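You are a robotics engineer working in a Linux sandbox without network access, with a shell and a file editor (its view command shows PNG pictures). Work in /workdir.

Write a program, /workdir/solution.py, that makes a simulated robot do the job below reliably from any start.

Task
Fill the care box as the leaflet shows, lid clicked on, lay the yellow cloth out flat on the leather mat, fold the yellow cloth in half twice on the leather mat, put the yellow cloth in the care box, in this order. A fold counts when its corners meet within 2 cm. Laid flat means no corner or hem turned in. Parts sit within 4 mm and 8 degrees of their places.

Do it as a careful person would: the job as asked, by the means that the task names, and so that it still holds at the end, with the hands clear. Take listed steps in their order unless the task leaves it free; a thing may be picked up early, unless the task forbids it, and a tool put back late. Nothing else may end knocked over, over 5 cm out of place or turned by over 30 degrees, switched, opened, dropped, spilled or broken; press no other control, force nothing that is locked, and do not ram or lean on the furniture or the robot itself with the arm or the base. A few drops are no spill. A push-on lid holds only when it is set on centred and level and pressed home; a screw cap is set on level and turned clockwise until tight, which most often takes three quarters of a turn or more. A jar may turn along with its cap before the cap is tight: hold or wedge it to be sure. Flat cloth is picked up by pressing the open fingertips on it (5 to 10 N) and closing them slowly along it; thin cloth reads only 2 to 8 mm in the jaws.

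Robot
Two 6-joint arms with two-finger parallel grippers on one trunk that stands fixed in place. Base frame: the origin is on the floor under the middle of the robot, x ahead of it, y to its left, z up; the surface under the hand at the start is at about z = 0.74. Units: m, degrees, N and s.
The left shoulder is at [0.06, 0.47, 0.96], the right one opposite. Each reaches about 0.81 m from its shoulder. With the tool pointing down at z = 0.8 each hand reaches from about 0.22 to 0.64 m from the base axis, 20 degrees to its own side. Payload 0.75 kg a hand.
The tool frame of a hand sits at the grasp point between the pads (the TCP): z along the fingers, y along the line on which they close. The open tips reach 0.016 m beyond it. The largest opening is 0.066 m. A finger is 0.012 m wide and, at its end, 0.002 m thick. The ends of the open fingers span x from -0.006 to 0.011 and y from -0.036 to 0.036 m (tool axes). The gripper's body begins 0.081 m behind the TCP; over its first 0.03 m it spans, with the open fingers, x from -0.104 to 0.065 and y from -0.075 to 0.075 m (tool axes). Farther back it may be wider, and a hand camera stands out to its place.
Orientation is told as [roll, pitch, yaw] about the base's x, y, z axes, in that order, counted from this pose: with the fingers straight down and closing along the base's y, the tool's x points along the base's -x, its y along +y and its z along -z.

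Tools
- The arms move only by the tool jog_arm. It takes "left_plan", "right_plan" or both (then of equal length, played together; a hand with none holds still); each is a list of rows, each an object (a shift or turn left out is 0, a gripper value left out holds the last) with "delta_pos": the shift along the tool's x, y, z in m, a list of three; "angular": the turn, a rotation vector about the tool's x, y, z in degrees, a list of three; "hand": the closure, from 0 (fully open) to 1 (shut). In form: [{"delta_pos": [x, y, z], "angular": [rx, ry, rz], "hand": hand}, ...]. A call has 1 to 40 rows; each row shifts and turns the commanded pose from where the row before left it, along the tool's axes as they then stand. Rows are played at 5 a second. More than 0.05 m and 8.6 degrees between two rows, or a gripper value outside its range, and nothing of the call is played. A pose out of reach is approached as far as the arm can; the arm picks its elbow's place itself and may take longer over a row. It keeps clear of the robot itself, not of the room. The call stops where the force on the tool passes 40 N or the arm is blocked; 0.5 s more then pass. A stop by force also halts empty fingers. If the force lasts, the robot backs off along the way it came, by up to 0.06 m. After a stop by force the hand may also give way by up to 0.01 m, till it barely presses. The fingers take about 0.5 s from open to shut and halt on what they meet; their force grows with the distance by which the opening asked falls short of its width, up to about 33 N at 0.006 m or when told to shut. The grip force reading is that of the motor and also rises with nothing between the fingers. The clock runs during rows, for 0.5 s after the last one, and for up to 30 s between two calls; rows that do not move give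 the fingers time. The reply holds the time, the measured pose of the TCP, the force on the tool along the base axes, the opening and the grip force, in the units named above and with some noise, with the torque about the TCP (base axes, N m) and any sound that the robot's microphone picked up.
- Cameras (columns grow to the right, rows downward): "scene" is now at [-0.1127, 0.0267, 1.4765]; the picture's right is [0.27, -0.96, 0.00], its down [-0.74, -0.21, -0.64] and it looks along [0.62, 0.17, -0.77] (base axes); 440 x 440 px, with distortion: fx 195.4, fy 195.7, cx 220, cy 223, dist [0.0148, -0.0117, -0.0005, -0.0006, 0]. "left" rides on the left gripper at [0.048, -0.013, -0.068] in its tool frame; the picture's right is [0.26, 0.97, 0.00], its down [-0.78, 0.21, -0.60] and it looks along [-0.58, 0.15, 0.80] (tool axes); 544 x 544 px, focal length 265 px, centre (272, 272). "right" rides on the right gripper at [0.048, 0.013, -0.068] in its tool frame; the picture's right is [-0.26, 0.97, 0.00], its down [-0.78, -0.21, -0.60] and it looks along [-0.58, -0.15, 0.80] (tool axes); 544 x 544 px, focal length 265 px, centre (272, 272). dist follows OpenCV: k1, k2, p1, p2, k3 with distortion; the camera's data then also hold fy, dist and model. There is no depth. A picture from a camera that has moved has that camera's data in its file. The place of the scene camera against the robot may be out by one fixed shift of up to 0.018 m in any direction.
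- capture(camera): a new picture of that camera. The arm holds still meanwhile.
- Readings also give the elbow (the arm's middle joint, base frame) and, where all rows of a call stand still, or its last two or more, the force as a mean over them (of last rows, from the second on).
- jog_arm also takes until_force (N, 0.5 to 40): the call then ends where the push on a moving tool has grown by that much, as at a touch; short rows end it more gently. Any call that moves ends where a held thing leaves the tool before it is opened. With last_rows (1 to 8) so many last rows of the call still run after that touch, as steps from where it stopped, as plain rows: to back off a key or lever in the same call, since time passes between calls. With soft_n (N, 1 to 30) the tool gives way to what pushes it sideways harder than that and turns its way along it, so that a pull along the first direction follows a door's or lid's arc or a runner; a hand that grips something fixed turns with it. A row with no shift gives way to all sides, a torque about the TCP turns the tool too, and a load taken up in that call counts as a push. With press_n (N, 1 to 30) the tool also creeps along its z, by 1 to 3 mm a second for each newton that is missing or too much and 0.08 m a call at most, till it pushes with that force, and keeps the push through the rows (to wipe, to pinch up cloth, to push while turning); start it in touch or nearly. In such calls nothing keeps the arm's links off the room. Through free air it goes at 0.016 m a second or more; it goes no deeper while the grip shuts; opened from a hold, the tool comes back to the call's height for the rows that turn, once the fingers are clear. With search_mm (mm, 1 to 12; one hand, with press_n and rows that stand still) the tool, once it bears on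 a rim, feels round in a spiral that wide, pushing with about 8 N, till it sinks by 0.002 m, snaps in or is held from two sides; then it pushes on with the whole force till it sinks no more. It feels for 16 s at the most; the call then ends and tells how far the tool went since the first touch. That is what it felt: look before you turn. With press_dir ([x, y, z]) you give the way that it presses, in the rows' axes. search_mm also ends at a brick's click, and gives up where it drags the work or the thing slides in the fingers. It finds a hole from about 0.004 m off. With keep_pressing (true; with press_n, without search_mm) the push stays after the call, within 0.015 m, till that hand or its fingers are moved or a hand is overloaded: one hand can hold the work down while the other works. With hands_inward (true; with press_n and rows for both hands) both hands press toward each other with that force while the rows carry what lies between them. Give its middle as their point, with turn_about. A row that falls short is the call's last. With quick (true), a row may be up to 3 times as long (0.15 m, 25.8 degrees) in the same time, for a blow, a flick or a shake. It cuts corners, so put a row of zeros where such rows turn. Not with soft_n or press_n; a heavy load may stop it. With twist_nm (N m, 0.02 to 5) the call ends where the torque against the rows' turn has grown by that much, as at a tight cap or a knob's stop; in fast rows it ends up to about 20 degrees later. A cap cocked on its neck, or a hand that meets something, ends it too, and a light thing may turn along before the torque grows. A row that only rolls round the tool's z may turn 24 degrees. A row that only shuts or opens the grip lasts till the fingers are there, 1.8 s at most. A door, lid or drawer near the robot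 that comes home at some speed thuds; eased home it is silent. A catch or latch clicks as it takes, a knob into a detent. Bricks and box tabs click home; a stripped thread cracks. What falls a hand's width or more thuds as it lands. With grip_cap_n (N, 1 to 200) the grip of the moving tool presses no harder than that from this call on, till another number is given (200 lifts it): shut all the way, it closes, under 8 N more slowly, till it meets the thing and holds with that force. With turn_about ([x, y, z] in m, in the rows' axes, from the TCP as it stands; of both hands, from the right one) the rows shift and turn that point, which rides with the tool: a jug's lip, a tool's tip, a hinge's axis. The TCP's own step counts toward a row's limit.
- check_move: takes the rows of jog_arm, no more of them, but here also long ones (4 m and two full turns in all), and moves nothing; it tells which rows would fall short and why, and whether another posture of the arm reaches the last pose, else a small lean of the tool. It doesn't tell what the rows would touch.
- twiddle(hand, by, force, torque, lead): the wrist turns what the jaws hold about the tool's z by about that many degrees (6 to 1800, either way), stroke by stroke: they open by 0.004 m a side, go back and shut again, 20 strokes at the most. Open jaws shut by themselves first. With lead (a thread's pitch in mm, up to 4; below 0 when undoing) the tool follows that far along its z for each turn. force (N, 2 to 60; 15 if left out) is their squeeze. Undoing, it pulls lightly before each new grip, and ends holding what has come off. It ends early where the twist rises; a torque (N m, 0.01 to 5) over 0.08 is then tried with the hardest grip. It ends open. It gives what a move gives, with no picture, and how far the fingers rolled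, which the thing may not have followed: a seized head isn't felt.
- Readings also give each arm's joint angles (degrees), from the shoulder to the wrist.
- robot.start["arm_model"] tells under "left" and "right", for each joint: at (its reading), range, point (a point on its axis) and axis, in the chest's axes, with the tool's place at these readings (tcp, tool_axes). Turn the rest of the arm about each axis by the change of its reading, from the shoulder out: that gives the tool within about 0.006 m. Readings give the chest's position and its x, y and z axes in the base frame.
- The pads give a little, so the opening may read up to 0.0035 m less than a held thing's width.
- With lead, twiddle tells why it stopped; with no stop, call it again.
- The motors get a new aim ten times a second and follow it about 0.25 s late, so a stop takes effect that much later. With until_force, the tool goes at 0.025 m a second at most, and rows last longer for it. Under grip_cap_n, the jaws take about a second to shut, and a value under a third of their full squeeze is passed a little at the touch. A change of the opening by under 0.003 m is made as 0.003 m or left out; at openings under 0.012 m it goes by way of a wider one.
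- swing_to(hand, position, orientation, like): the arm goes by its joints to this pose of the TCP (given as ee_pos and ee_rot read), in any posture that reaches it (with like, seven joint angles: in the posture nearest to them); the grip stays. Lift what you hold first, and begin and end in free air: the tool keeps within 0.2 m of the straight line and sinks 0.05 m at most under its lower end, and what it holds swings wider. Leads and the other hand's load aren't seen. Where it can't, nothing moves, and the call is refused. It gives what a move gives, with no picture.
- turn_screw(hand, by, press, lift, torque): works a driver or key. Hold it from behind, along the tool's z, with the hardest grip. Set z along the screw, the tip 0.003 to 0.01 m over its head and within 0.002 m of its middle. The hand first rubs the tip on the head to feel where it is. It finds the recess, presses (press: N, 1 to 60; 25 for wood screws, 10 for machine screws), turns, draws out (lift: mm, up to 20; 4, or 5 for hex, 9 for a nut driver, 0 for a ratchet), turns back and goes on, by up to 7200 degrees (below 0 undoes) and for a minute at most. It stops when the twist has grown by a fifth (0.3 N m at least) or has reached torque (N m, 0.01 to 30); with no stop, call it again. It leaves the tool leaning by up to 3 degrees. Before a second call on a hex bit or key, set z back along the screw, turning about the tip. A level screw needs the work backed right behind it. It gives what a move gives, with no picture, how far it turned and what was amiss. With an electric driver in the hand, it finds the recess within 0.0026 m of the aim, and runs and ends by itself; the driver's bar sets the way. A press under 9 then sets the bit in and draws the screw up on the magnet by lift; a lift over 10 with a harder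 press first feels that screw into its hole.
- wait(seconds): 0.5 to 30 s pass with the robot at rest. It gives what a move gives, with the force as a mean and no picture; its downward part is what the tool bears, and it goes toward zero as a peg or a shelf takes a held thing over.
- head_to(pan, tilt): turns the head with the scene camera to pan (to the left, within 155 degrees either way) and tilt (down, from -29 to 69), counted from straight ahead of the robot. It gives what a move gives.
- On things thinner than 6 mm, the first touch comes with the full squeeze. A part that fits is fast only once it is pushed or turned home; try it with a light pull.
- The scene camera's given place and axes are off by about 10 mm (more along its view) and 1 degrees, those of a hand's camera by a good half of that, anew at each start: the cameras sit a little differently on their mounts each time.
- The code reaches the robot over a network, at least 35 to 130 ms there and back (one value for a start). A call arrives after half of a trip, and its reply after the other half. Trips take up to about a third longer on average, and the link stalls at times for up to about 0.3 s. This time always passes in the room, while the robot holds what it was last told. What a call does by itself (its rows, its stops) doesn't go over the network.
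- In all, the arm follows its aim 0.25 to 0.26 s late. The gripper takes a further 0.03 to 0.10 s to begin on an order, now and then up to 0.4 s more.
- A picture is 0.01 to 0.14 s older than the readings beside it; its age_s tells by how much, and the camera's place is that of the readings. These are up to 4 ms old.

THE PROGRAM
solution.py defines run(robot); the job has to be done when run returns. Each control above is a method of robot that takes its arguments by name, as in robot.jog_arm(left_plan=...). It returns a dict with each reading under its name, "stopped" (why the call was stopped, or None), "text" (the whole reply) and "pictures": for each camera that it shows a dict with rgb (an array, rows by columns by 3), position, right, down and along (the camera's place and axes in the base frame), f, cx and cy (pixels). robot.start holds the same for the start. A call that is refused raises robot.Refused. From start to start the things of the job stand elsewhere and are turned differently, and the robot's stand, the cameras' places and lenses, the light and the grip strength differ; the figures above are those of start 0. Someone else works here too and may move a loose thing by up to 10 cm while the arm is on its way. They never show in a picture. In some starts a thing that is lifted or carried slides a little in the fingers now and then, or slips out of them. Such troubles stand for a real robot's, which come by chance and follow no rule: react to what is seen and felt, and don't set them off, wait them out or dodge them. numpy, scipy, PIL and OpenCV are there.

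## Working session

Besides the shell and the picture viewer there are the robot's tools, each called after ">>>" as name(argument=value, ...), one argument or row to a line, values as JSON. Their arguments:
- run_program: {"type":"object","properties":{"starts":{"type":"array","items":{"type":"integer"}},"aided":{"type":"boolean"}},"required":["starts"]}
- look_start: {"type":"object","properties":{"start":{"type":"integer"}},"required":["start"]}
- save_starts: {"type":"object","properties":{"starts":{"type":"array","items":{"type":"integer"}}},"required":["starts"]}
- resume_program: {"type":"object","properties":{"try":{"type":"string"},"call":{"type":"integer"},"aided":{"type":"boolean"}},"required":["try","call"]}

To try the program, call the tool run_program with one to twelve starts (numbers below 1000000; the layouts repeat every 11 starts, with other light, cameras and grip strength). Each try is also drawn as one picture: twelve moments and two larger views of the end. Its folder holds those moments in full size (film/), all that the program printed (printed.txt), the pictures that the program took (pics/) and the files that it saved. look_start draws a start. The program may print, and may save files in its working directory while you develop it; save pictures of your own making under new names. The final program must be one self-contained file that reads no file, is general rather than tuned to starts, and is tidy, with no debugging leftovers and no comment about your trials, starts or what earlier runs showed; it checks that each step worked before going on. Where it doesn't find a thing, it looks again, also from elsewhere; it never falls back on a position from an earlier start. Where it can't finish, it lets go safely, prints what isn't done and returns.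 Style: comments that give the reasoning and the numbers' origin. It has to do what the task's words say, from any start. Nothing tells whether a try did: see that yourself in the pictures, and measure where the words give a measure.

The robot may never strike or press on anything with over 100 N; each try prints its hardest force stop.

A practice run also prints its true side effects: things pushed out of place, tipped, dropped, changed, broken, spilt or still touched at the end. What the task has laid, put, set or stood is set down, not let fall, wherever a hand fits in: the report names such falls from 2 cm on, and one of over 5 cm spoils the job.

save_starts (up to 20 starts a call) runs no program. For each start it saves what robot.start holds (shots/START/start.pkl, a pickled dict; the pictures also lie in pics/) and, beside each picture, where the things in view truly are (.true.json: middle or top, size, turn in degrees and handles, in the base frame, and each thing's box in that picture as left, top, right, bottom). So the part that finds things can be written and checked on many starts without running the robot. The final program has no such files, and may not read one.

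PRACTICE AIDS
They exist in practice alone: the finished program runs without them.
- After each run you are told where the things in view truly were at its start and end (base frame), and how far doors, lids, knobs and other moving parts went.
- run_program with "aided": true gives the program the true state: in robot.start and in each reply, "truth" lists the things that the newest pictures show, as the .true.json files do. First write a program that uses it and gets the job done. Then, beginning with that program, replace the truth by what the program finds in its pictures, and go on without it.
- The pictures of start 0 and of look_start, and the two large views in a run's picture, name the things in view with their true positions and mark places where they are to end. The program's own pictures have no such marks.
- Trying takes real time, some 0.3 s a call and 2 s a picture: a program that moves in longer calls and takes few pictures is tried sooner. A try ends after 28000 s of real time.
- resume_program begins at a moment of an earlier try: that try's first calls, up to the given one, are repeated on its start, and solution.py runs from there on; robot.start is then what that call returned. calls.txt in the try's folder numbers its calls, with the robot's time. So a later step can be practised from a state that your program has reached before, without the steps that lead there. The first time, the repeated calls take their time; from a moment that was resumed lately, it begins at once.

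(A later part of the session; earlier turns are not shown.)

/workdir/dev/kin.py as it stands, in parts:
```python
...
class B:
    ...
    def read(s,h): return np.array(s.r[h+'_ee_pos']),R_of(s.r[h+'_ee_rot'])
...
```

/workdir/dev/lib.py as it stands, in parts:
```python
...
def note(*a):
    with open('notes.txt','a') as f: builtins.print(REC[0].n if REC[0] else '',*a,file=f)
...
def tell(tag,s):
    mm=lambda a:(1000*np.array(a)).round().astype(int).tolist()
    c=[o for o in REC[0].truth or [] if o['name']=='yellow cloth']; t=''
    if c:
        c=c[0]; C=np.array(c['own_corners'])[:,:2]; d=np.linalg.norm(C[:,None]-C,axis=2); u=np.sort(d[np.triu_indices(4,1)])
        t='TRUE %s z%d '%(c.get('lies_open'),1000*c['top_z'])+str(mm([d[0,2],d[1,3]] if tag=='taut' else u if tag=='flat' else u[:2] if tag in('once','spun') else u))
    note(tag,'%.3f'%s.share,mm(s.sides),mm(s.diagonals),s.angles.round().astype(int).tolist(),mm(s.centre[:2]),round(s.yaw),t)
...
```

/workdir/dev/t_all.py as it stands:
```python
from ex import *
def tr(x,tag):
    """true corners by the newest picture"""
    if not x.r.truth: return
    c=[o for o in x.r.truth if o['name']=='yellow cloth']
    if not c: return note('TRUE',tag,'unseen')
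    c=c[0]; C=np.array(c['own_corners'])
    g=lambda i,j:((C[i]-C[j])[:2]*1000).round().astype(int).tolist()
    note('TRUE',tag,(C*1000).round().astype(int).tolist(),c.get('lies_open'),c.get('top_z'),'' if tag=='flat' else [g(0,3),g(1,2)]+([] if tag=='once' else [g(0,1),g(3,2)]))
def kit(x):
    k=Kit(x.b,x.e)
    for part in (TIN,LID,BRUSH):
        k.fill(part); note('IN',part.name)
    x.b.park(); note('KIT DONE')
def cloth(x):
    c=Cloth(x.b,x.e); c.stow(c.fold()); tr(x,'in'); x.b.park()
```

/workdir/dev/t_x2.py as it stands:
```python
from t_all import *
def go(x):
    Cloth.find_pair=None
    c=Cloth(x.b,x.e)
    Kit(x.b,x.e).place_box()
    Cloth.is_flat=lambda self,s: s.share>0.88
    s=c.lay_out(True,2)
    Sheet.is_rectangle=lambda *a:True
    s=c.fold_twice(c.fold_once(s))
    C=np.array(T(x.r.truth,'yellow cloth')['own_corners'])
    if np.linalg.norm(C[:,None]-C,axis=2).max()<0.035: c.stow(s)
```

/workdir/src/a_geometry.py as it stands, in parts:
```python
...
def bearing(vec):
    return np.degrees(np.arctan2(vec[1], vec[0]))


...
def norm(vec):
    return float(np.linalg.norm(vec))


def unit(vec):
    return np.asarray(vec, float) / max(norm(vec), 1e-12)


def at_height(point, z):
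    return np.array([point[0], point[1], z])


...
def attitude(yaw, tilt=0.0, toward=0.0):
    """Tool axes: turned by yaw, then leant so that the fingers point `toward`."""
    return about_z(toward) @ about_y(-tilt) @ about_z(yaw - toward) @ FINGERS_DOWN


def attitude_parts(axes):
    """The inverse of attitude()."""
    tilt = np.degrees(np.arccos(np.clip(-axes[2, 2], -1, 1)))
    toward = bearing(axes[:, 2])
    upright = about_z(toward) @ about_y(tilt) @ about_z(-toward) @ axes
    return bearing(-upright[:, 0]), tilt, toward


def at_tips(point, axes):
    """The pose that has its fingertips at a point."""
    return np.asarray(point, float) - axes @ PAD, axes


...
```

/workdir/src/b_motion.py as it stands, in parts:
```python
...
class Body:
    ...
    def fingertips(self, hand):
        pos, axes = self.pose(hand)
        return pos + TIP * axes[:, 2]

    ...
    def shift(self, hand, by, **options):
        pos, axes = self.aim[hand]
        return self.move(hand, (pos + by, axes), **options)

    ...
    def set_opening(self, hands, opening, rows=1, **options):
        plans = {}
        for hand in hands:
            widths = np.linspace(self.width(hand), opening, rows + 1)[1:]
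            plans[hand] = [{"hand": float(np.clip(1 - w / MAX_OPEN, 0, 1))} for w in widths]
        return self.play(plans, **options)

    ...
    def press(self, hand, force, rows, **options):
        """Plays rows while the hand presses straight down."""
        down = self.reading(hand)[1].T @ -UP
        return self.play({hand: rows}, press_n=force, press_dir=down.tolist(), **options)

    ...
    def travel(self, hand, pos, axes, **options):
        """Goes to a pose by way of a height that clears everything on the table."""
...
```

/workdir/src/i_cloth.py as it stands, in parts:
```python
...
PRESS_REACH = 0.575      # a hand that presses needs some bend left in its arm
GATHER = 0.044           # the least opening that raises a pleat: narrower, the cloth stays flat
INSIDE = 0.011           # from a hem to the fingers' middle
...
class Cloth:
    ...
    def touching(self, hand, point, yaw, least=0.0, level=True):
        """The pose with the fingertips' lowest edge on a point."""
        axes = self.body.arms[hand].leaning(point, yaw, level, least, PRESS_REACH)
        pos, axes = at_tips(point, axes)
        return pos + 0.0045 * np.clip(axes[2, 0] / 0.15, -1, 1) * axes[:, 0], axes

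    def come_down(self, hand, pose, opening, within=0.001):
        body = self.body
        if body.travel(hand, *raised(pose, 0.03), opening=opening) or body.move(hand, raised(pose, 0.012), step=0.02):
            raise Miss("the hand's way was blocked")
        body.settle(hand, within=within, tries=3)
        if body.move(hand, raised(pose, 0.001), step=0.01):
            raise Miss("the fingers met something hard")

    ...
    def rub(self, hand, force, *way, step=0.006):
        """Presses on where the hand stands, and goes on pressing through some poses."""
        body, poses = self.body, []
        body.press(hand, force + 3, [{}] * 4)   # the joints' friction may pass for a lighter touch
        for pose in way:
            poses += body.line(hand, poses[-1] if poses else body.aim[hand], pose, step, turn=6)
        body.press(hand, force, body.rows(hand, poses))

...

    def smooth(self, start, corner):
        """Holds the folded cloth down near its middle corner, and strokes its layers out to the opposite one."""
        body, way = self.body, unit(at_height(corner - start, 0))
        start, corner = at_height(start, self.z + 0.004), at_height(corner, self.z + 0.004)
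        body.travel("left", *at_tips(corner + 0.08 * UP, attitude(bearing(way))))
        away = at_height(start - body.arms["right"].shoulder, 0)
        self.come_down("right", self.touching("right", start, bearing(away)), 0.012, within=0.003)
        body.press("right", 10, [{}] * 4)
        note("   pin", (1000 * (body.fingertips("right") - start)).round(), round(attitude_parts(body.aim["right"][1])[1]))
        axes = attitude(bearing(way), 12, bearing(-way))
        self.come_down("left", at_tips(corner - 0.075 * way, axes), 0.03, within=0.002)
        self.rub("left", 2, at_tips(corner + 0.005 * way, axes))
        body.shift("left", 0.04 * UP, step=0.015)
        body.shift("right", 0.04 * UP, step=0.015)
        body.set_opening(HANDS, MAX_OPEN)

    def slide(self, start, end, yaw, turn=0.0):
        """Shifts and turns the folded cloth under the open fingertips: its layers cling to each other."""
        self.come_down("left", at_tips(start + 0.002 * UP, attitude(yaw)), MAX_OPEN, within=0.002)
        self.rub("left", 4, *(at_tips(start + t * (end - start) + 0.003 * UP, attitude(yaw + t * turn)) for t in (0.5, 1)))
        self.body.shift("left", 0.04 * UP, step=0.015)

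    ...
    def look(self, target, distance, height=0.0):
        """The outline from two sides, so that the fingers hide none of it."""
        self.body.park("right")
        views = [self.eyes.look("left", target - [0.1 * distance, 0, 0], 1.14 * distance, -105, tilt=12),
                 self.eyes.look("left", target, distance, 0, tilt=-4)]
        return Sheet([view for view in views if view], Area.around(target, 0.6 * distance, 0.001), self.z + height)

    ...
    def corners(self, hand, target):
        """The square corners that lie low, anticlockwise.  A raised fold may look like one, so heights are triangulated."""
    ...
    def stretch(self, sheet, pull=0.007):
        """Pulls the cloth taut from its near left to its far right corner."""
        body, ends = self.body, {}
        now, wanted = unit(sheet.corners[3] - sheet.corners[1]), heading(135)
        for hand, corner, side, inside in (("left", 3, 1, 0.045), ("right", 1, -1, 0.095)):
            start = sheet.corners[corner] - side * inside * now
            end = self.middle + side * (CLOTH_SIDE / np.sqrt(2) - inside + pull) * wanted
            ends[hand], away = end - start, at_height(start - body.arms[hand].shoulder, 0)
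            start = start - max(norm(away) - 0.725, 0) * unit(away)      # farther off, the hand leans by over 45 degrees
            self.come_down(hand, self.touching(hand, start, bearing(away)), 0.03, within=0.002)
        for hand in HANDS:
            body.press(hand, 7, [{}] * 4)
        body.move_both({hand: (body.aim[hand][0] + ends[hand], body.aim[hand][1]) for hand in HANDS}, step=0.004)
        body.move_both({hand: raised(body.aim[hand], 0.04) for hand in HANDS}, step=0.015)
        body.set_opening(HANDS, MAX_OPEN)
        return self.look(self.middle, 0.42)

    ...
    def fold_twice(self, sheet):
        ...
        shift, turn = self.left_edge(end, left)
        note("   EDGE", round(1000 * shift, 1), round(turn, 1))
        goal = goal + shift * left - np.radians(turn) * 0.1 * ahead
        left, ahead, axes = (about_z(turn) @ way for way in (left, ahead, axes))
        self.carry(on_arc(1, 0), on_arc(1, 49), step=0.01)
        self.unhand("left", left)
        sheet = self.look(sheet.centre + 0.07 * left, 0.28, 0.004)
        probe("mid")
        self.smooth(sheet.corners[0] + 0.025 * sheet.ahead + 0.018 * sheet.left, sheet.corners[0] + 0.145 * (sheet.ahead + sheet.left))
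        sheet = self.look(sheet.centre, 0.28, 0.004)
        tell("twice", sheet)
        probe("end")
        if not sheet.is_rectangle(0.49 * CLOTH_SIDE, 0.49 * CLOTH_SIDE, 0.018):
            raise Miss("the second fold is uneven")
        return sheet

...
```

```bash
cd /workdir; python3 - <<'E'
import re
p='src/i_cloth.py'; s=open(p).read()
old=s[s.index('    def smooth(self, start, corner):'):s.index('    def slide(self')]
new='''    def smooth(self, sheet):
        """Holds the folded cloth down near its middle corner, and strokes its layers out to the opposite one."""
        body, way = self.body, unit(sheet.ahead + sheet.left)
        start = at_height(sheet.corners[0] + 0.02 * way, self.z + 0.004)
        away = at_height(start - body.arms["right"].shoulder, 0)
        if norm(away) > FARTHEST + 0.003:
            self.slide(sheet.centre, sheet.centre - (norm(away) - FARTHEST + 0.012) * unit(away), 0)
            return self.smooth(self.look(sheet.centre - 0.02 * sheet.left, 0.28, 0.004))
        corner = start + 0.185 * way
        body.travel("left", *at_tips(corner + 0.08 * UP, attitude(bearing(way))))
        self.come_down("right", self.touching("right", start, bearing(away)), 0.012, within=0.003)
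        body.press("right", 10, [{}] * 4)
        note("   pin", (1000 * (body.fingertips("right") - start)).round(), round(attitude_parts(body.aim["right"][1])[1]))
        axes = attitude(bearing(way), 12, bearing(-way))
        self.come_down("left", at_tips(corner - 0.075 * way, axes), 0.03, within=0.002)
        self.rub("left", 2, at_tips(corner + 0.005 * way, axes))
        body.shift("left", 0.04 * UP, step=0.015)
        body.shift("right", 0.04 * UP, step=0.015)
        body.set_opening(HANDS, MAX_OPEN)
        return self.look(sheet.centre, 0.28, 0.004)

'''
s=s.replace(old,new)
s=s.replace('''        self.smooth(sheet.corners[0] + 0.025 * sheet.ahead + 0.018 * sheet.left, sheet.corners[0] + 0.145 * (sheet.ahead + sheet.left))
        sheet = self.look(sheet.centre, 0.28, 0.004)
''','''        tell("laid", sheet)
        sheet = self.smooth(sheet)
''')
s=s.replace('''GATHER = 0.044 ''','''FARTHEST = 0.725         # from the shoulder, along the table; farther off, a hand leans by over 45 degrees
GATHER = 0.044 ''')
s=s.replace('''max(norm(away) - 0.725, 0) * unit(away)      # farther off, the hand leans by over 45 degrees''','''max(norm(away) - FARTHEST, 0) * unit(away)''')
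open(p,'w').write(s)
E
python3 -c "
import sys; sys.path.insert(0,'dev')
from t_x2 import *
print('ok')"; cat dev/n2.sh; cat dev/k5.py
```

```text
ok
#!/bin/bash
# n2.sh RUN pattern [tail]: chosen notes, one line per start
for d in $(ls -d /workdir/runs/$1_start* | sort -t t -k3 -n); do echo -n "== ${d##*start}: "; grep "$2" $d/notes.txt | tail -${3:-20} | sed 's/, /,/g; s/  */ /g; s/^[0-9]* //; s/^\(once\|twice\|spun\|flat\).*TRUE/\1/; s/width 0.0*/w/; s/^P //'"; s/'//g" | cut -c1-120 | tr '\n' '|'; echo; done
"""k5.py RUNS: per run pleat close-ups and the end from above"""
import sys,re; sys.path.insert(0,'/workdir/dev')
from lib import *
ims=[];lab=[];N=int(sys.argv[4]) if len(sys.argv)>4 else 300
for r in [q for a in sys.argv[1].split(',') for q in sorted(glob.glob(f'/workdir/runs/{a}'+('' if '_' in a else '_*')))]:
    n=r.split('/')[-1]; d,V=views(n); tags=[p['tag'] for p in d['pics']]
    for t in sys.argv[2].split(','):
        if t in('end','mid','stowed','turned','once'):
            if 'probe '+t not in tags: ims.append(np.zeros((N,N,3),np.uint8)); lab.append(''); continue
            i=tags.index('probe '+t); c=np.array(T(d['pics'][i]['truth'],'yellow cloth')['centre'])[:2]; v=V(i-1); A=Area(c-0.12,c+0.12,0.24/N)
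            im=np.clip(v.flatten(v.rgb,A,0.745),0,255).astype(np.uint8)[::-1,::-1,::-1].copy(); l=t
        elif t.startswith('S'):
            if 'probe '+t[1:] not in tags: ims.append(np.zeros((N,N,3),np.uint8)); lab.append(''); continue
            i=tags.index('probe '+t[1:]); c=V(i).project(np.array([[0.43,0.13,0.8]]))[0].astype(int); im=np.ascontiguousarray(d['pics'][i]['rgb'][c[1]-45:c[1]+45,c[0]-45:c[0]+45,::-1]); l=t
        else:
            wide=t.startswith('W'); t=t[wide:]
            if 'snap '+t not in tags: ims.append(np.zeros((N,N,3),np.uint8)); lab.append(''); continue
            p=d['pics'][tags.index('snap '+t)]; im=(p['rgb'] if wide else p['rgb'][90:310,190:410])[...,::-1].astype(np.float32)/255
            im=(np.clip(im/np.percentile(im,99.5),0,1)**0.6*255).astype(np.uint8); l=t+' %.1f'%(1000*p['state'][p['cam']+'_width'])
        ims.append(cv2.resize(im,(N,N),interpolation=cv2.INTER_CUBIC if im.shape[0]<N else cv2.INTER_AREA)); lab.append(n.replace('start','')+' '+l)
mont(ims,'/workdir/dev/m.png',cols=int(sys.argv[3]),size=(N,N),labels=lab)
```

>>> run_program(
  starts=[0,1,2,3,5,6,8,9,10,11,12,16],
  aided=true,
)

```text
start 0: the program ran to its end; ended at 457 s after 315 calls; force stops 0; side effects: none; picture: runs/159_start0/film.png
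truly, at the start (base frame, m): care box middle [0.435, 0.39, 0.753], turned -28.0 degrees; polish tin middle [0.567, -0.036, 0.759], turned -91.0 degrees; polish brush middle [0.638, -0.175, 0.757], turned 77.0 degrees; polish tin lid middle [0.513, -0.116, 0.745], turned -83.0 degrees; yellow cloth middle [0.389, -0.132, 0.758], its own corners [[0.358, -0.022, 0.741], [0.364, -0.124, 0.741], [0.49, -0.228, 0.741], [0.319, -0.151, 0.741]], 24% lying open; leather mat top [0.455, 0.195, 0.742], turned -90.0 degrees; care box top [0.418, 0.357, 0.747], turned -28.0 degrees; long candle arm middle [0.31, -0.595, 0.769], turned -90.0 degrees; candlestick foot middle [0.49, -0.595, 0.819], turned -90.0 degrees; drip pan middle [0.41, -0.355, 0.745], turned -90.0 degrees; drip pan middle [0.315, -0.355, 0.745], turned -90.0 degrees
truly, at the end (base frame, m): care box middle [0.454, 0.503, 0.751], turned -90.0 degrees; polish tin middle [0.567, -0.036, 0.759], turned -91.0 degrees; polish brush middle [0.638, -0.175, 0.757], turned 77.0 degrees; polish tin lid middle [0.513, -0.116, 0.745], turned -83.0 degrees; yellow cloth middle [0.416, 0.496, 0.748], its own corners [[0.488, 0.426, 0.747], [0.486, 0.424, 0.748], [0.484, 0.424, 0.749], [0.483, 0.424, 0.746]], 26% lying open; leather mat top [0.455, 0.195, 0.742], turned -90.0 degrees; care box top [0.417, 0.503, 0.745], turned -90.0 degrees; flat offcut middle [0.265, 0.752, 0.888], turned -173.0 degrees; drip pan middle [0.315, -0.355, 0.745], turned -90.0 degrees; drip pan middle [0.41, -0.355, 0.745], turned -90.0 degrees; long candle arm middle [0.31, -0.595, 0.769], turned -90.0 degrees; drip pan middle [0.315, -0.26, 0.745], turned -90.0 degrees; drip pan middle [0.41, -0.26, 0.745], turned -90.0 degrees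; drip pan middle [0.5, -0.307, 0.745], turned -90.0 degrees; candlestick foot middle [0.49, -0.595, 0.819], turned -90.0 degrees; large forged hook middle [0.07, 0.73, 0.883], turned -172.0 degrees

start 1: the program ran to its end; ended at 172 s after 120 calls; force stops 0; side effects: care cloth on the floor; picture: runs/159_start1/film.png
truly, at the start (base frame, m): care box middle [0.425, 0.459, 0.752], turned 81.0 degrees; polish tin middle [0.517, -0.023, 0.759], turned -69.0 degrees; polish brush middle [0.651, -0.134, 0.757], turned 77.0 degrees; polish tin lid middle [0.557, -0.11, 0.745], turned 173.0 degrees; yellow cloth middle [0.389, -0.132, 0.758], its own corners [[0.358, -0.022, 0.741], [0.364, -0.124, 0.741], [0.49, -0.229, 0.741], [0.319, -0.151, 0.741]], 24% lying open; leather mat top [0.455, 0.195, 0.742], turned -90.0 degrees; care box top [0.461, 0.453, 0.746], turned 81.0 degrees; drip pan middle [0.315, -0.26, 0.745], turned -90.0 degrees; drip pan middle [0.41, -0.26, 0.745], turned -90.0 degrees; drip pan middle [0.315, -0.355, 0.745], turned -90.0 degrees; drip pan middle [0.5, -0.307, 0.745], turned -90.0 degrees; drip pan middle [0.41, -0.355, 0.745], turned -90.0 degrees; short candle arm middle [0.585, -0.32, 0.767], turned -90.0 degrees
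truly, at the end (base frame, m): care box middle [0.459, 0.5, 0.751], turned -92.0 degrees; polish tin middle [0.517, -0.023, 0.759], turned -69.0 degrees; polish brush middle [0.651, -0.134, 0.757], turned 77.0 degrees; polish tin lid middle [0.557, -0.11, 0.745], turned 173.0 degrees; leather mat top [0.455, 0.195, 0.742], turned -90.0 degrees; care box top [0.422, 0.501, 0.745], turned -92.0 degrees; drip pan middle [0.315, -0.355, 0.745], turned -90.0 degrees; drip pan middle [0.41, -0.355, 0.745], turned -90.0 degrees; long candle arm middle [0.31, -0.595, 0.769], turned -90.0 degrees; drip pan middle [0.315, -0.26, 0.745], turned -90.0 degrees; drip pan middle [0.41, -0.26, 0.745], turned -90.0 degrees; drip pan middle [0.5, -0.307, 0.745], turned -90.0 degrees; candlestick foot middle [0.49, -0.595, 0.819], turned -90.0 degrees; short candle arm middle [0.585, -0.32, 0.767], turned -90.0 degrees
Trouble('the cloth does not lie flat')

start 2: the program ran to its end; ended at 447 s after 298 calls; force stops 0; side effects: none; picture: runs/159_start2/film.png
truly, at the start (base frame, m): care box middle [0.457, 0.382, 0.753], turned 84.0 degrees; polish tin middle [0.476, -0.088, 0.759], turned -104.0 degrees; polish brush middle [0.615, -0.075, 0.757], turned -3.0 degrees; polish tin lid middle [0.607, -0.167, 0.745], turned 68.0 degrees; yellow cloth middle [0.389, -0.132, 0.758], its own corners [[0.358, -0.022, 0.741], [0.364, -0.124, 0.741], [0.49, -0.229, 0.741], [0.319, -0.151, 0.741]], 24% lying open; leather mat top [0.455, 0.195, 0.742], turned -90.0 degrees; care box top [0.494, 0.378, 0.747], turned 84.0 degrees; drip pan middle [0.315, -0.26, 0.745], turned -90.0 degrees; drip pan middle [0.41, -0.26, 0.745], turned -90.0 degrees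; drip pan middle [0.5, -0.307, 0.745], turned -90.0 degrees; drip pan middle [0.315, -0.355, 0.745], turned -90.0 degrees; drip pan middle [0.41, -0.355, 0.745], turned -90.0 degrees; short candle arm middle [0.585, -0.32, 0.767], turned -90.0 degrees
truly, at the end (base frame, m): care box middle [0.439, 0.504, 0.751], turned -90.0 degrees; polish tin middle [0.476, -0.088, 0.759], turned -104.0 degrees; polish brush middle [0.615, -0.075, 0.757], turned -3.0 degrees; polish tin lid middle [0.607, -0.167, 0.745], turned 68.0 degrees; yellow cloth middle [0.396, 0.498, 0.748], its own corners [[0.469, 0.43, 0.747], [0.467, 0.428, 0.75], [0.462, 0.423, 0.753], [0.468, 0.43, 0.746]], 25% lying open; leather mat top [0.455, 0.195, 0.742], turned -90.0 degrees; care box top [0.402, 0.504, 0.745], turned -90.0 degrees; flat offcut middle [0.265, 0.752, 0.888], turned -173.0 degrees; drip pan middle [0.315, -0.355, 0.745], turned -90.0 degrees; drip pan middle [0.41, -0.355, 0.745], turned -90.0 degrees; long candle arm middle [0.31, -0.595, 0.769], turned -90.0 degrees; drip pan middle [0.315, -0.26, 0.745], turned -90.0 degrees; drip pan middle [0.41, -0.26, 0.745], turned -90.0 degrees; drip pan middle [0.5, -0.307, 0.745], turned -90.0 degrees; large forged hook middle [0.07, 0.73, 0.883], turned -172.0 degrees; candlestick foot middle [0.49, -0.595, 0.819], turned -90.0 degrees

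start 3: the program ran to its end; ended at 415 s after 281 calls; force stops 0; side effects: none; picture: runs/159_start3/film.png
truly, at the start (base frame, m): care box middle [0.387, 0.442, 0.752], turned -178.0 degrees; polish tin middle [0.661, 0.179, 0.76], turned -9.0 degrees; polish brush middle [0.559, -0.066, 0.757], turned -2.0 degrees; polish tin lid middle [0.614, -0.151, 0.745], turned 100.0 degrees; yellow cloth middle [0.389, -0.132, 0.758], its own corners [[0.358, -0.022, 0.741], [0.364, -0.124, 0.741], [0.49, -0.228, 0.741], [0.319, -0.151, 0.741]], 24% lying open; leather mat top [0.455, 0.195, 0.742], turned -90.0 degrees; care box top [0.385, 0.479, 0.746], turned -178.0 degrees; drip pan middle [0.315, -0.26, 0.745], turned -90.0 degrees; drip pan middle [0.41, -0.26, 0.745], turned -90.0 degrees; drip pan middle [0.5, -0.307, 0.745], turned -90.0 degrees; drip pan middle [0.315, -0.355, 0.745], turned -90.0 degrees; drip pan middle [0.41, -0.355, 0.745], turned -90.0 degrees; care kit leaflet middle [0.812, 0.159, 0.873], turned -87.0 degrees; short candle arm middle [0.585, -0.32, 0.767], turned -90.0 degrees
truly, at the end (base frame, m): care box middle [0.456, 0.501, 0.751], turned -90.0 degrees; polish tin middle [0.661, 0.179, 0.76], turned -9.0 degrees; polish brush middle [0.559, -0.066, 0.757], turned -2.0 degrees; polish tin lid middle [0.614, -0.151, 0.745], turned 100.0 degrees; yellow cloth middle [0.412, 0.495, 0.749], its own corners [[0.472, 0.412, 0.747], [0.485, 0.431, 0.747], [0.484, 0.428, 0.748], [0.467, 0.413, 0.746]], 27% lying open; leather mat top [0.455, 0.195, 0.742], turned -90.0 degrees; care box top [0.419, 0.501, 0.745], turned -90.0 degrees; flat offcut middle [0.265, 0.752, 0.888], turned -173.0 degrees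; drip pan middle [0.315, -0.355, 0.745], turned -90.0 degrees; drip pan middle [0.41, -0.355, 0.745], turned -90.0 degrees; long candle arm middle [0.31, -0.595, 0.769], turned -90.0 degrees; drip pan middle [0.315, -0.26, 0.745], turned -90.0 degrees; drip pan middle [0.41, -0.26, 0.745], turned -90.0 degrees; drip pan middle [0.5, -0.307, 0.745], turned -90.0 degrees; candlestick foot middle [0.49, -0.595, 0.819], turned -90.0 degrees; large forged hook middle [0.07, 0.73, 0.883], turned -172.0 degrees

start 5: the program ran to its end; ended at 471 s after 319 calls; force stops 0; side effects: light pan was pushed out of place; picture: runs/159_start5/film.png
truly, at the start (base frame, m): care box middle [0.471, 0.415, 0.753], turned -11.0 degrees; polish tin middle [0.521, -0.056, 0.759], turned 172.0 degrees; polish brush middle [0.608, -0.087, 0.757], turned 102.0 degrees; polish tin lid middle [0.522, -0.142, 0.745], turned 95.0 degrees; yellow cloth middle [0.389, -0.132, 0.758], its own corners [[0.358, -0.022, 0.741], [0.364, -0.124, 0.741], [0.49, -0.228, 0.741], [0.319, -0.151, 0.741]], 24% lying open; leather mat top [0.455, 0.195, 0.742], turned -90.0 degrees; care box top [0.464, 0.378, 0.747], turned -11.0 degrees; drip pan middle [0.315, -0.26, 0.745], turned -90.0 degrees; drip pan middle [0.41, -0.26, 0.745], turned -90.0 degrees; drip pan middle [0.315, -0.355, 0.745], turned -90.0 degrees; drip pan middle [0.5, -0.307, 0.745], turned -90.0 degrees; drip pan middle [0.41, -0.355, 0.745], turned -90.0 degrees; short candle arm middle [0.585, -0.32, 0.767], turned -90.0 degrees
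truly, at the end (base frame, m): care box middle [0.449, 0.503, 0.751], turned -90.0 degrees; polish tin middle [0.52, -0.061, 0.759], turned 171.0 degrees; polish brush middle [0.608, -0.087, 0.757], turned 102.0 degrees; polish tin lid middle [0.522, -0.142, 0.745], turned 95.0 degrees; yellow cloth middle [0.408, 0.497, 0.748], its own corners [[0.478, 0.426, 0.747], [0.481, 0.427, 0.75], [0.475, 0.424, 0.754], [0.478, 0.426, 0.746]], 26% lying open; leather mat top [0.455, 0.195, 0.742], turned -90.0 degrees; care box top [0.412, 0.503, 0.745], turned -90.0 degrees; flat offcut middle [0.265, 0.752, 0.888], turned -173.0 degrees; drip pan middle [0.315, -0.355, 0.745], turned -90.0 degrees; drip pan middle [0.41, -0.355, 0.745], turned -90.0 degrees; long candle arm middle [0.31, -0.595, 0.769], turned -90.0 degrees; drip pan middle [0.315, -0.26, 0.745], turned -90.0 degrees; drip pan middle [0.5, -0.307, 0.745], turned -90.0 degrees; candlestick foot middle [0.49, -0.595, 0.819], turned -90.0 degrees; large forged hook middle [0.07, 0.73, 0.883], turned -172.0 degrees; short candle arm middle [0.585, -0.32, 0.767], turned -90.0 degrees

start 6: the program ran to its end; ended at 377 s after 247 calls; force stops 0; side effects: none; picture: runs/159_start6/film.png
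truly, at the start (base frame, m): care box middle [0.489, 0.421, 0.753], turned -162.0 degrees; polish tin middle [0.576, -0.02, 0.759], turned -97.0 degrees; polish brush middle [0.676, 0.196, 0.757], turned -101.0 degrees; polish tin lid middle [0.616, -0.114, 0.745], turned -123.0 degrees; yellow cloth middle [0.389, -0.132, 0.758], its own corners [[0.358, -0.022, 0.741], [0.364, -0.124, 0.741], [0.49, -0.229, 0.741], [0.319, -0.151, 0.741]], 24% lying open; leather mat top [0.455, 0.195, 0.742], turned -90.0 degrees; care box top [0.478, 0.456, 0.746], turned -162.0 degrees; long candle arm middle [0.31, -0.595, 0.769], turned -90.0 degrees; candlestick foot middle [0.49, -0.595, 0.819], turned -90.0 degrees; drip pan middle [0.41, -0.355, 0.745], turned -90.0 degrees; drip pan middle [0.315, -0.355, 0.745], turned -90.0 degrees; candlestick leaflet middle [0.779, -0.595, 0.873], turned -90.0 degrees; drip pan middle [0.5, -0.307, 0.745], turned -90.0 degrees
truly, at the end (base frame, m): care box middle [0.449, 0.503, 0.751], turned -90.0 degrees; polish tin middle [0.576, -0.02, 0.759], turned -97.0 degrees; polish brush middle [0.676, 0.196, 0.757], turned -101.0 degrees; polish tin lid middle [0.616, -0.114, 0.745], turned -123.0 degrees; yellow cloth middle [0.412, 0.498, 0.748], its own corners [[0.489, 0.433, 0.747], [0.489, 0.433, 0.749], [0.483, 0.431, 0.749], [0.486, 0.434, 0.746]], 26% lying open; leather mat top [0.455, 0.195, 0.742], turned -90.0 degrees; care box top [0.412, 0.503, 0.745], turned -90.0 degrees; flat offcut middle [0.265, 0.752, 0.888], turned -173.0 degrees; drip pan middle [0.315, -0.355, 0.745], turned -90.0 degrees; drip pan middle [0.41, -0.355, 0.745], turned -90.0 degrees; long candle arm middle [0.31, -0.595, 0.769], turned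 -90.0 degrees; drip pan middle [0.315, -0.26, 0.745], turned -90.0 degrees; drip pan middle [0.41, -0.26, 0.745], turned -90.0 degrees; drip pan middle [0.5, -0.307, 0.745], turned -90.0 degrees; candlestick foot middle [0.49, -0.595, 0.819], turned -90.0 degrees; large forged hook middle [0.07, 0.73, 0.883], turned -172.0 degrees

start 8: the program ran to its end; ended at 426 s after 293 calls; force stops 0; side effects: none; picture: runs/159_start8/film.png
truly, at the start (base frame, m): care box middle [0.537, 0.444, 0.753], turned -9.0 degrees; polish tin middle [0.483, -0.009, 0.759], turned 81.0 degrees; polish brush middle [0.625, 0.081, 0.759], turned 124.0 degrees; polish tin lid middle [0.615, -0.061, 0.745], turned -85.0 degrees; yellow cloth middle [0.389, -0.082, 0.758], its own corners [[0.358, 0.028, 0.741], [0.364, -0.074, 0.741], [0.49, -0.179, 0.741], [0.319, -0.101, 0.741]], 24% lying open; leather mat top [0.455, 0.245, 0.742], turned -90.0 degrees; care box top [0.531, 0.408, 0.747], turned -9.0 degrees; drip pan middle [0.315, -0.21, 0.745], turned -90.0 degrees; drip pan middle [0.41, -0.21, 0.745], turned -90.0 degrees; care kit leaflet middle [0.805, 0.309, 0.873], turned -87.0 degrees; drip pan middle [0.315, -0.305, 0.745], turned -90.0 degrees; drip pan middle [0.41, -0.305, 0.745], turned -90.0 degrees
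truly, at the end (base frame, m): care box middle [0.455, 0.553, 0.751], turned -90.0 degrees; polish tin middle [0.483, -0.009, 0.759], turned 81.0 degrees; polish brush middle [0.625, 0.081, 0.759], turned 124.0 degrees; polish tin lid middle [0.615, -0.061, 0.745], turned -85.0 degrees; yellow cloth middle [0.419, 0.548, 0.75], its own corners [[0.495, 0.484, 0.747], [0.5, 0.487, 0.751], [0.488, 0.479, 0.751], [0.492, 0.485, 0.746]], 25% lying open; leather mat top [0.455, 0.245, 0.742], turned -90.0 degrees; care box top [0.418, 0.553, 0.745], turned -90.0 degrees; flat offcut middle [0.265, 0.802, 0.888], turned -173.0 degrees; long candle arm middle [0.31, -0.545, 0.769], turned -90.0 degrees; drip pan middle [0.315, -0.305, 0.745], turned -90.0 degrees; drip pan middle [0.41, -0.305, 0.745], turned -90.0 degrees; candlestick foot middle [0.49, -0.545, 0.819], turned -90.0 degrees; drip pan middle [0.315, -0.21, 0.745], turned -90.0 degrees; drip pan middle [0.41, -0.21, 0.745], turned -90.0 degrees; large forged hook middle [0.07, 0.78, 0.883], turned -172.0 degrees; drip pan middle [0.5, -0.257, 0.745], turned -90.0 degrees

start 9: the program ran to its end; ended at 466 s after 307 calls; force stops 0; side effects: none; picture: runs/159_start9/film.png
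truly, at the start (base frame, m): care box middle [0.414, 0.419, 0.753], turned 177.0 degrees; polish tin middle [0.59, -0.036, 0.759], turned -91.0 degrees; polish brush middle [0.645, -0.203, 0.757], turned -90.0 degrees; polish tin lid middle [0.522, -0.143, 0.745], turned 49.0 degrees; yellow cloth middle [0.389, -0.132, 0.758], its own corners [[0.358, -0.022, 0.741], [0.364, -0.124, 0.741], [0.49, -0.229, 0.741], [0.319, -0.151, 0.741]], 24% lying open; leather mat top [0.455, 0.195, 0.742], turned -90.0 degrees; care box top [0.416, 0.456, 0.746], turned 177.0 degrees; long candle arm middle [0.31, -0.595, 0.769], turned -90.0 degrees; candlestick foot middle [0.49, -0.595, 0.819], turned -90.0 degrees; care kit leaflet middle [0.771, 0.144, 0.873], turned -89.0 degrees; drip pan middle [0.41, -0.355, 0.745], turned -90.0 degrees; drip pan middle [0.315, -0.355, 0.745], turned -90.0 degrees
truly, at the end (base frame, m): care box middle [0.443, 0.502, 0.751], turned -90.0 degrees; polish tin middle [0.59, -0.036, 0.759], turned -91.0 degrees; polish brush middle [0.645, -0.203, 0.757], turned -90.0 degrees; polish tin lid middle [0.522, -0.143, 0.745], turned 49.0 degrees; yellow cloth middle [0.405, 0.495, 0.749], its own corners [[0.476, 0.422, 0.748], [0.487, 0.431, 0.749], [0.484, 0.443, 0.749], [0.468, 0.421, 0.746]], 26% lying open; leather mat top [0.455, 0.195, 0.742], turned -90.0 degrees; care box top [0.406, 0.502, 0.745], turned -90.0 degrees; flat offcut middle [0.265, 0.752, 0.888], turned -173.0 degrees; drip pan middle [0.315, -0.355, 0.745], turned -90.0 degrees; drip pan middle [0.41, -0.355, 0.745], turned -90.0 degrees; long candle arm middle [0.31, -0.595, 0.769], turned -90.0 degrees; drip pan middle [0.315, -0.26, 0.745], turned -90.0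 degrees; drip pan middle [0.41, -0.26, 0.745], turned -90.0 degrees; large forged hook middle [0.07, 0.73, 0.883], turned -172.0 degrees; drip pan middle [0.5, -0.307, 0.745], turned -90.0 degrees; candlestick foot middle [0.49, -0.595, 0.819], turned -90.0 degrees

start 10: the program ran to its end; ended at 400 s after 283 calls; force stops 0; side effects: none; picture: runs/159_start10/film.png
truly, at the start (base frame, m): care box middle [0.491, 0.42, 0.753], turned -123.0 degrees; polish tin middle [0.479, -0.052, 0.759], turned 141.0 degrees; polish brush middle [0.599, -0.077, 0.757], turned -94.0 degrees; polish tin lid middle [0.688, -0.198, 0.745], turned -65.0 degrees; yellow cloth middle [0.389, -0.132, 0.758], its own corners [[0.358, -0.022, 0.741], [0.364, -0.124, 0.741], [0.49, -0.229, 0.741], [0.319, -0.151, 0.741]], 24% lying open; leather mat top [0.455, 0.195, 0.742], turned -90.0 degrees; care box top [0.46, 0.441, 0.746], turned -123.0 degrees; drip pan middle [0.315, -0.26, 0.745], turned -90.0 degrees; drip pan middle [0.41, -0.26, 0.745], turned -90.0 degrees; drip pan middle [0.5, -0.307, 0.745], turned -90.0 degrees; drip pan middle [0.315, -0.355, 0.745], turned -90.0 degrees; drip pan middle [0.41, -0.355, 0.745], turned -90.0 degrees; short candle arm middle [0.585, -0.32, 0.767], turned -90.0 degrees
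truly, at the end (base frame, m): care box middle [0.448, 0.501, 0.751], turned -91.0 degrees; polish tin middle [0.479, -0.052, 0.759], turned 141.0 degrees; polish brush middle [0.599, -0.077, 0.757], turned -94.0 degrees; polish tin lid middle [0.688, -0.198, 0.745], turned -65.0 degrees; yellow cloth middle [0.409, 0.499, 0.748], its own corners [[0.484, 0.431, 0.747], [0.482, 0.429, 0.749], [0.479, 0.429, 0.75], [0.481, 0.432, 0.746]], 25% lying open; leather mat top [0.455, 0.195, 0.742], turned -90.0 degrees; care box top [0.411, 0.502, 0.745], turned -91.0 degrees; flat offcut middle [0.265, 0.752, 0.888], turned -173.0 degrees; drip pan middle [0.315, -0.355, 0.745], turned -90.0 degrees; drip pan middle [0.41, -0.355, 0.745], turned -90.0 degrees; long candle arm middle [0.31, -0.595, 0.769], turned -90.0 degrees; drip pan middle [0.315, -0.26, 0.745], turned -90.0 degrees; drip pan middle [0.41, -0.26, 0.745], turned -90.0 degrees; drip pan middle [0.5, -0.307, 0.745], turned -90.0 degrees; large forged hook middle [0.07, 0.73, 0.883], turned -172.0 degrees; candlestick foot middle [0.49, -0.595, 0.819], turned -90.0 degrees

start 11: the program ran to its end; ended at 441 s after 292 calls; force stops 0; side effects: none; picture: runs/159_start11/film.png
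truly, at the start (base frame, m): care box middle [0.435, 0.389, 0.753], turned -28.0 degrees; polish tin middle [0.567, -0.036, 0.759], turned -91.0 degrees; polish brush middle [0.638, -0.176, 0.757], turned 76.0 degrees; polish tin lid middle [0.513, -0.116, 0.745], turned -83.0 degrees; yellow cloth middle [0.389, -0.132, 0.758], its own corners [[0.358, -0.022, 0.741], [0.364, -0.124, 0.741], [0.49, -0.229, 0.741], [0.319, -0.151, 0.741]], 24% lying open; leather mat top [0.455, 0.195, 0.742], turned -90.0 degrees; care box top [0.418, 0.357, 0.747], turned -28.0 degrees; long candle arm middle [0.31, -0.595, 0.769], turned -90.0 degrees; candlestick foot middle [0.49, -0.595, 0.819], turned -90.0 degrees; drip pan middle [0.41, -0.355, 0.745], turned -90.0 degrees; drip pan middle [0.315, -0.355, 0.745], turned -90.0 degrees
truly, at the end (base frame, m): care box middle [0.452, 0.503, 0.751], turned -91.0 degrees; polish tin middle [0.567, -0.036, 0.759], turned -91.0 degrees; polish brush middle [0.638, -0.176, 0.757], turned 76.0 degrees; polish tin lid middle [0.513, -0.116, 0.745], turned -83.0 degrees; yellow cloth middle [0.416, 0.503, 0.749], its own corners [[0.495, 0.431, 0.748], [0.496, 0.436, 0.751], [0.494, 0.472, 0.757], [0.479, 0.427, 0.746]], 27% lying open; leather mat top [0.455, 0.195, 0.742], turned -90.0 degrees; care box top [0.415, 0.504, 0.745], turned -91.0 degrees; flat offcut middle [0.265, 0.752, 0.888], turned -173.0 degrees; drip pan middle [0.315, -0.355, 0.745], turned -90.0 degrees; drip pan middle [0.41, -0.355, 0.745], turned -90.0 degrees; long candle arm middle [0.31, -0.595, 0.769], turned -90.0 degrees; drip pan middle [0.315, -0.26, 0.745], turned -90.0 degrees; drip pan middle [0.41, -0.26, 0.745], turned -90.0 degrees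; drip pan middle [0.5, -0.307, 0.745], turned -90.0 degrees; large forged hook middle [0.07, 0.73, 0.883], turned -172.0 degrees; candlestick foot middle [0.49, -0.595, 0.819], turned -90.0 degrees

start 12: the program ran to its end; ended at 413 s after 268 calls; force stops 0; side effects: none; picture: runs/159_start12/film.png
truly, at the start (base frame, m): care box middle [0.425, 0.459, 0.752], turned 81.0 degrees; polish tin middle [0.517, -0.023, 0.759], turned -69.0 degrees; polish brush middle [0.651, -0.134, 0.757], turned 77.0 degrees; polish tin lid middle [0.557, -0.11, 0.745], turned 173.0 degrees; yellow cloth middle [0.389, -0.132, 0.758], its own corners [[0.358, -0.022, 0.741], [0.364, -0.124, 0.741], [0.49, -0.229, 0.741], [0.319, -0.151, 0.741]], 24% lying open; leather mat top [0.455, 0.195, 0.742], turned -90.0 degrees; care box top [0.461, 0.453, 0.746], turned 81.0 degrees; long candle arm middle [0.31, -0.595, 0.769], turned -90.0 degrees; candlestick foot middle [0.49, -0.595, 0.819], turned -90.0 degrees; drip pan middle [0.41, -0.355, 0.745], turned -90.0 degrees; drip pan middle [0.315, -0.355, 0.745], turned -90.0 degrees
truly, at the end (base frame, m): care box middle [0.462, 0.499, 0.751], turned -92.0 degrees; polish tin middle [0.517, -0.023, 0.759], turned -69.0 degrees; polish brush middle [0.651, -0.134, 0.757], turned 77.0 degrees; polish tin lid middle [0.557, -0.11, 0.745], turned 173.0 degrees; yellow cloth middle [0.429, 0.492, 0.75], its own corners [[0.511, 0.435, 0.746], [0.509, 0.43, 0.751], [0.507, 0.432, 0.752], [0.503, 0.428, 0.746]], 25% lying open; leather mat top [0.455, 0.195, 0.742], turned -90.0 degrees; care box top [0.425, 0.5, 0.745], turned -92.0 degrees; flat offcut middle [0.265, 0.752, 0.888],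 turned -173.0 degrees; drip pan middle [0.315, -0.355, 0.745], turned -90.0 degrees; drip pan middle [0.41, -0.355, 0.745], turned -90.0 degrees; long candle arm middle [0.31, -0.595, 0.769], turned -90.0 degrees; drip pan middle [0.315, -0.26, 0.745], turned -90.0 degrees; drip pan middle [0.41, -0.26, 0.745], turned -90.0 degrees; drip pan middle [0.5, -0.307, 0.745], turned -90.0 degrees; large forged hook middle [0.07, 0.73, 0.883], turned -172.0 degrees; candlestick foot middle [0.49, -0.595, 0.819], turned -90.0 degrees

start 16: the program ran to its end; ended at 400 s after 273 calls; force stops 0; side effects: none; picture: runs/159_start16/film.png
truly, at the start (base frame, m): care box middle [0.472, 0.415, 0.753], turned -11.0 degrees; polish tin middle [0.521, -0.056, 0.759], turned 172.0 degrees; polish brush middle [0.608, -0.088, 0.757], turned 102.0 degrees; polish tin lid middle [0.521, -0.142, 0.745], turned 95.0 degrees; yellow cloth middle [0.389, -0.132, 0.758], its own corners [[0.358, -0.022, 0.741], [0.364, -0.124, 0.741], [0.49, -0.229, 0.741], [0.319, -0.151, 0.741]], 24% lying open; leather mat top [0.455, 0.195, 0.742], turned -90.0 degrees; care box top [0.465, 0.378, 0.747], turned -11.0 degrees; drip pan middle [0.315, -0.26, 0.745], turned -90.0 degrees; drip pan middle [0.41, -0.26, 0.745], turned -90.0 degrees
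truly, at the end (base frame, m): care box middle [0.448, 0.503, 0.751], turned -91.0 degrees; polish tin middle [0.521, -0.056, 0.759], turned 172.0 degrees; polish brush middle [0.608, -0.088, 0.757], turned 102.0 degrees; polish tin lid middle [0.521, -0.142, 0.745], turned 95.0 degrees; yellow cloth middle [0.408, 0.502, 0.748], its own corners [[0.484, 0.437, 0.747], [0.481, 0.433, 0.751], [0.474, 0.427, 0.75], [0.481, 0.437, 0.746]], 26% lying open; leather mat top [0.455, 0.195, 0.742], turned -90.0 degrees; care box top [0.411, 0.504, 0.745], turned -91.0 degrees; flat offcut middle [0.265, 0.752, 0.888], turned -173.0 degrees; drip pan middle [0.315, -0.355, 0.745], turned -90.0 degrees; drip pan middle [0.41, -0.355, 0.745], turned -90.0 degrees; long candle arm middle [0.31, -0.595, 0.769], turned -90.0 degrees; drip pan middle [0.315, -0.26, 0.745], turned -90.0 degrees; drip pan middle [0.41, -0.26, 0.745], turned -90.0 degrees; drip pan middle [0.5, -0.307, 0.745], turned -90.0 degrees; large forged hook middle [0.07, 0.73, 0.883], turned -172.0 degrees; candlestick foot middle [0.49, -0.595, 0.819], turned -90.0 degrees
```

```bash
cd /workdir; dev/n2.sh 159 ' P \(once\|mid\|end\|turned\|stowed\)\|pin ' 20; echo; cat runs/159_start1/notes.txt | cut -c1-200; cat runs/159_start1/printed.txt; echo; head -30 runs/159_start5/notes.txt | cut -c1-200; python3 dev/k5.py 159 mid,end,stowed 9 200
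```

```text
== 0: once A [458,327] D [-3,-1] CB [-1,-5] 759|mid A [458,339] D [-3,0] B [17,-9,1] C [13,-11,2] 762|pin [ 5. 12. 4.] 45|end A [461,332] D [-3,-1] B [18,-14,0] C [18,-15,1] 757|turned A [490,139] D [-1,2] B [-14,-19,0] C [-15,-19,1] 756|stowed A [488,426] D [-5,-2] B [-2,-2,1] C [-4,-2,2] 766|
== 1: 
== 2: once A [456,326] D [-3,2] CB [2,0] 755|mid A [451,339] D [-2,2] B [2,-1,3] C [-20,-31,29] 773|pin [ 4. 10. 6.] 46|end A [453,339] D [-2,1] B [5,-3,4] C [10,-5,6] 759|turned A [494,151] D [1,3] B [-2,-6,3] C [-5,-11,6] 760|stowed A [469,430] D [-1,0] B [-2,-2,3] C [-7,-7,6] 763|
== 3: once A [452,333] D [-4,-3] CB [3,-4] 757|mid A [465,337] D [-4,-3] B [-18,4,4] C [-21,2,4] 765|pin [ 2. 11. 5.] 44|end A [463,326] D [-3,-3] B [-11,4,1] C [-7,1,1] 758|turned A [490,136] D [-3,3] B [4,10,2] C [-3,0,1] 759|stowed A [472,412] D [-5,1] B [13,19,0] C [12,16,1] 762|
== 5: once A [458,323] D [-2,2] CB [0,2] 751|mid A [461,332] D [-2,3] B [-4,8,5] C [-24,-41,27] 771|pin [ 5. 12. 6.] 42|end A [458,315] D [-3,1] B [0,4,2] C [5,-1,4] 760|turned A [484,143] D [1,2] B [3,0,3] C [-3,-8,5] 760|stowed A [478,426] D [0,0] B [3,1,3] C [-3,-2,7] 761|
== 6: once A [457,328] D [-4,0] CB [2,-2] 757|mid A [450,341] D [-5,0] B [0,-2,5] C [-7,-25,22] 768|pin [ 2. 11. 5.] 46|end A [455,341] D [-5,0] B [4,-1,1] C [7,-8,1] 763|turned A [490,137] D [0,5] B [-2,-4,2] C [-11,-9,1] 762|stowed A [489,433] D [-3,1] B [0,0,2] C [-6,-2,2] 761|
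== 8: once A [457,361] D [-5,2] CB [0,1] 755|mid A [452,368] D [-5,1] B [-22,-58,30] C [-15,-42,0] 781|pin [ 5. 11. 6.] 44|end A [447,340] D [-4,0] B [-4,6,3] C [3,-2,1] 765|turned A [489,177] D [0,4] B [6,4,4] C [-6,-5,1] 764|stowed A [495,484] D [-3,1] B [5,3,4] C [-7,-5,4] 776|
== 9: once A [451,329] D [-3,-7] CB [-11,-10] 758|mid A [457,332] D [-3,-7] B [-13,12,1] C [-38,-12,17] 771|pin [3. 8. 5.] 45|end A [467,336] D [-2,-9] B [-9,11,2] C [-15,6,2] 760|turned A [482,136] D [-9,2] B [11,9,2] C [5,14,2] 760|stowed A [476,422] D [-8,-1] B [11,9,1] C [8,21,1] 764|
== 10: once A [467,324] D [-5,0] CB [0,-2] 757|mid A [467,319] D [-5,1] B [-1,-4,1] C [-9,-17,6] 758|pin [ 5. 11. 6.] 43|end A [472,316] D [-5,0] B [4,-4,0] C [5,-5,1] 758|turned A [488,140] D [-1,5] B [-3,-5,1] C [-5,-6,1] 758|stowed A [484,431] D [-3,1] B [-2,-2,2] C [-5,-2,3] 759|
== 11: once A [467,318] D [-1,-14] CB [-35,-13] 757|mid A [471,320] D [-2,-14] B [-49,-43,38] C [-45,-21,15] 785|pin [ 6. 11. 5.] 44|end A [481,323] D [-4,-18] B [3,1,5] C [-20,-11,10] 759|turned A [495,139] D [-18,3] B [1,-3,4] C [-14,18,10] 759|stowed A [495,431] D [-16,-4] B [1,5,3] C [-1,41,9] 765|
== 12: once A [462,326] D [-2,-4] CB [-3,-6] 756|mid A [453,327] D [-2,-3] B [1,-6,11] C [-3,-10,16] 760|pin [ 4. 10. 6.] 43|end A [458,326] D [-1,-3] B [8,-4,3] C [8,-5,4] 757|turned A [491,130] D [-3,1] B [-5,-8,4] C [-8,-9,4] 757|stowed A [511,435] D [-8,-7] B [-2,-5,5] C [-4,-3,6] 775|
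== 16: once A [464,320] D [-4,1] CB [-1,-2] 758|mid A [463,332] D [-3,2] B [0,-3,0] C [-17,-12,1] 765|pin [ 3. 10. 6.] 46|end A [463,324] D [-3,1] B [2,-3,2] C [5,-6,2] 761|turned A [476,133] D [1,3] B [-3,-3,1] C [-10,-6,0] 760|stowed A [484,437] D [-3,0] B [-3,-4,4] C [-10,-10,3] 765|

39    tips [[494.0, -221.0], [324.0, -147.0]]
39 rough [ 0.4   -0.151  0.747] 0.22
43    take left [325.0, -145.0] True [24, -78]
50    pinch left [ 0.7 -3.6  0.4] 31 0
51    width 0.0
56    take left [293.0, -189.0] True [54, -51]
59    take left [293.0, -190.0] True [53, -51]
59 a corner of the cloth was not gripped; trying again
73    tips [[480.0, -215.0], [352.0, -2.0], [291.0, -192.0]]
73 rough [ 0.38  -0.166  0.747] 0.24
80    take left [352.0, -12.0] True [-33, -104]
94    pinch left [-2.8  1.  -1.9] 17 1
95    width 0.0048
99    take right [282.0, -145.0] True [-49, 55]
104    pinch right [ 1.2  1.4 -3.2] 0 0
105    width 0.002
105    yaws {'right': np.float64(90.0), 'left': np.float64(-89.99999999999999)}
117 the cloth is not to be seen; trying again
120 Traceback (most recent call last):
  File "/workdir/dev/ex.py", line 66, in run
    try: go(x)
         ~~^^^
  File "/workdir/dev/t_x2.py", line 7, in go
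    s=c.lay_out(True,2)
  File "/workdir/src/i_cloth.py", line 364, in lay_out
    raise Trouble("the cloth does not lie flat")
lib.Trouble: the cloth does not lie flat

Trouble('the cloth does not lie flat')

39    tips [[498.0, -223.0], [327.0, -148.0]]
39 rough [ 0.401 -0.154  0.747] 0.21
43    take left [326.0, -147.0] True [22, -79]
50    pinch left [ 1.9 -3.4  2.9] 32 0
51    width 0.0
56    take left [289.0, -160.0] True [32, -71]
63    pinch left [ 2.3 -6.   1.2] 30 0
64    width 0.0022
68    take right [454.0, -246.0] True [111, -163]
75    pinch right [5.2 0.7 4.6] 0 0
77    width 0.0047
77    yaws {'right': np.float64(-89.99999999999997), 'left': np.float64(-90.0)}
79 HEARD 79 thud
105 flat 0.971 [287, 290, 291, 288] [411, 406] [100, 107, 100, 95] [432, 180] -3 TRUE 0.98 z750 [289, 291, 292, 293, 409, 414]
126 taut 0.968 [288, 292, 291, 288] [405, 415] [101, 106, 101, 96] [439, 179] 0 TRUE 0.98 z749 [407, 417]
145    pinch left [-2.3  1.1  0.7] 0 2
146    width 0.0018
158    pinch right [ 0.4 -1.1  1.1] 24 1
159    width 0.0022
161    P up A [428, 329] D [-3, 1] CB [-26, 0] 909
164    q [[-38, 15, -14], [-2, 23, -28]] [748, 755]
174 once 0.493 [144, 294, 146, 290] [329, 323] [90, 104, 100, 94] [392, 179] 0 TRUE 0.51 z751 [2, 3]
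175    P once A [458, 323] D [-2, 2] CB [0, 2] 751
182    pinch left [ 1.8 -1.3  0.2] 4 0
183    width 0.0022
184    P shut A [458, 323] D [-2, 2] CB [-15, 5] 759
189    P landed A [461, 332] D [-2, 3] B [-26, -69, 44] C [-29, -69, 16] 792
192    EDGE 13.0 -2.0
204    P mid A [461, 332] D [-2, 3] B [-4, 8, 5] C [-24, -41, 27] 771
204 laid 0.246 [150, 147, 145, 139] [204, 206] [100, 91, 97, 111] [389, 270] -1 TRUE 0.25 z771 [4, 5, 9, 48, 49, 53]
```

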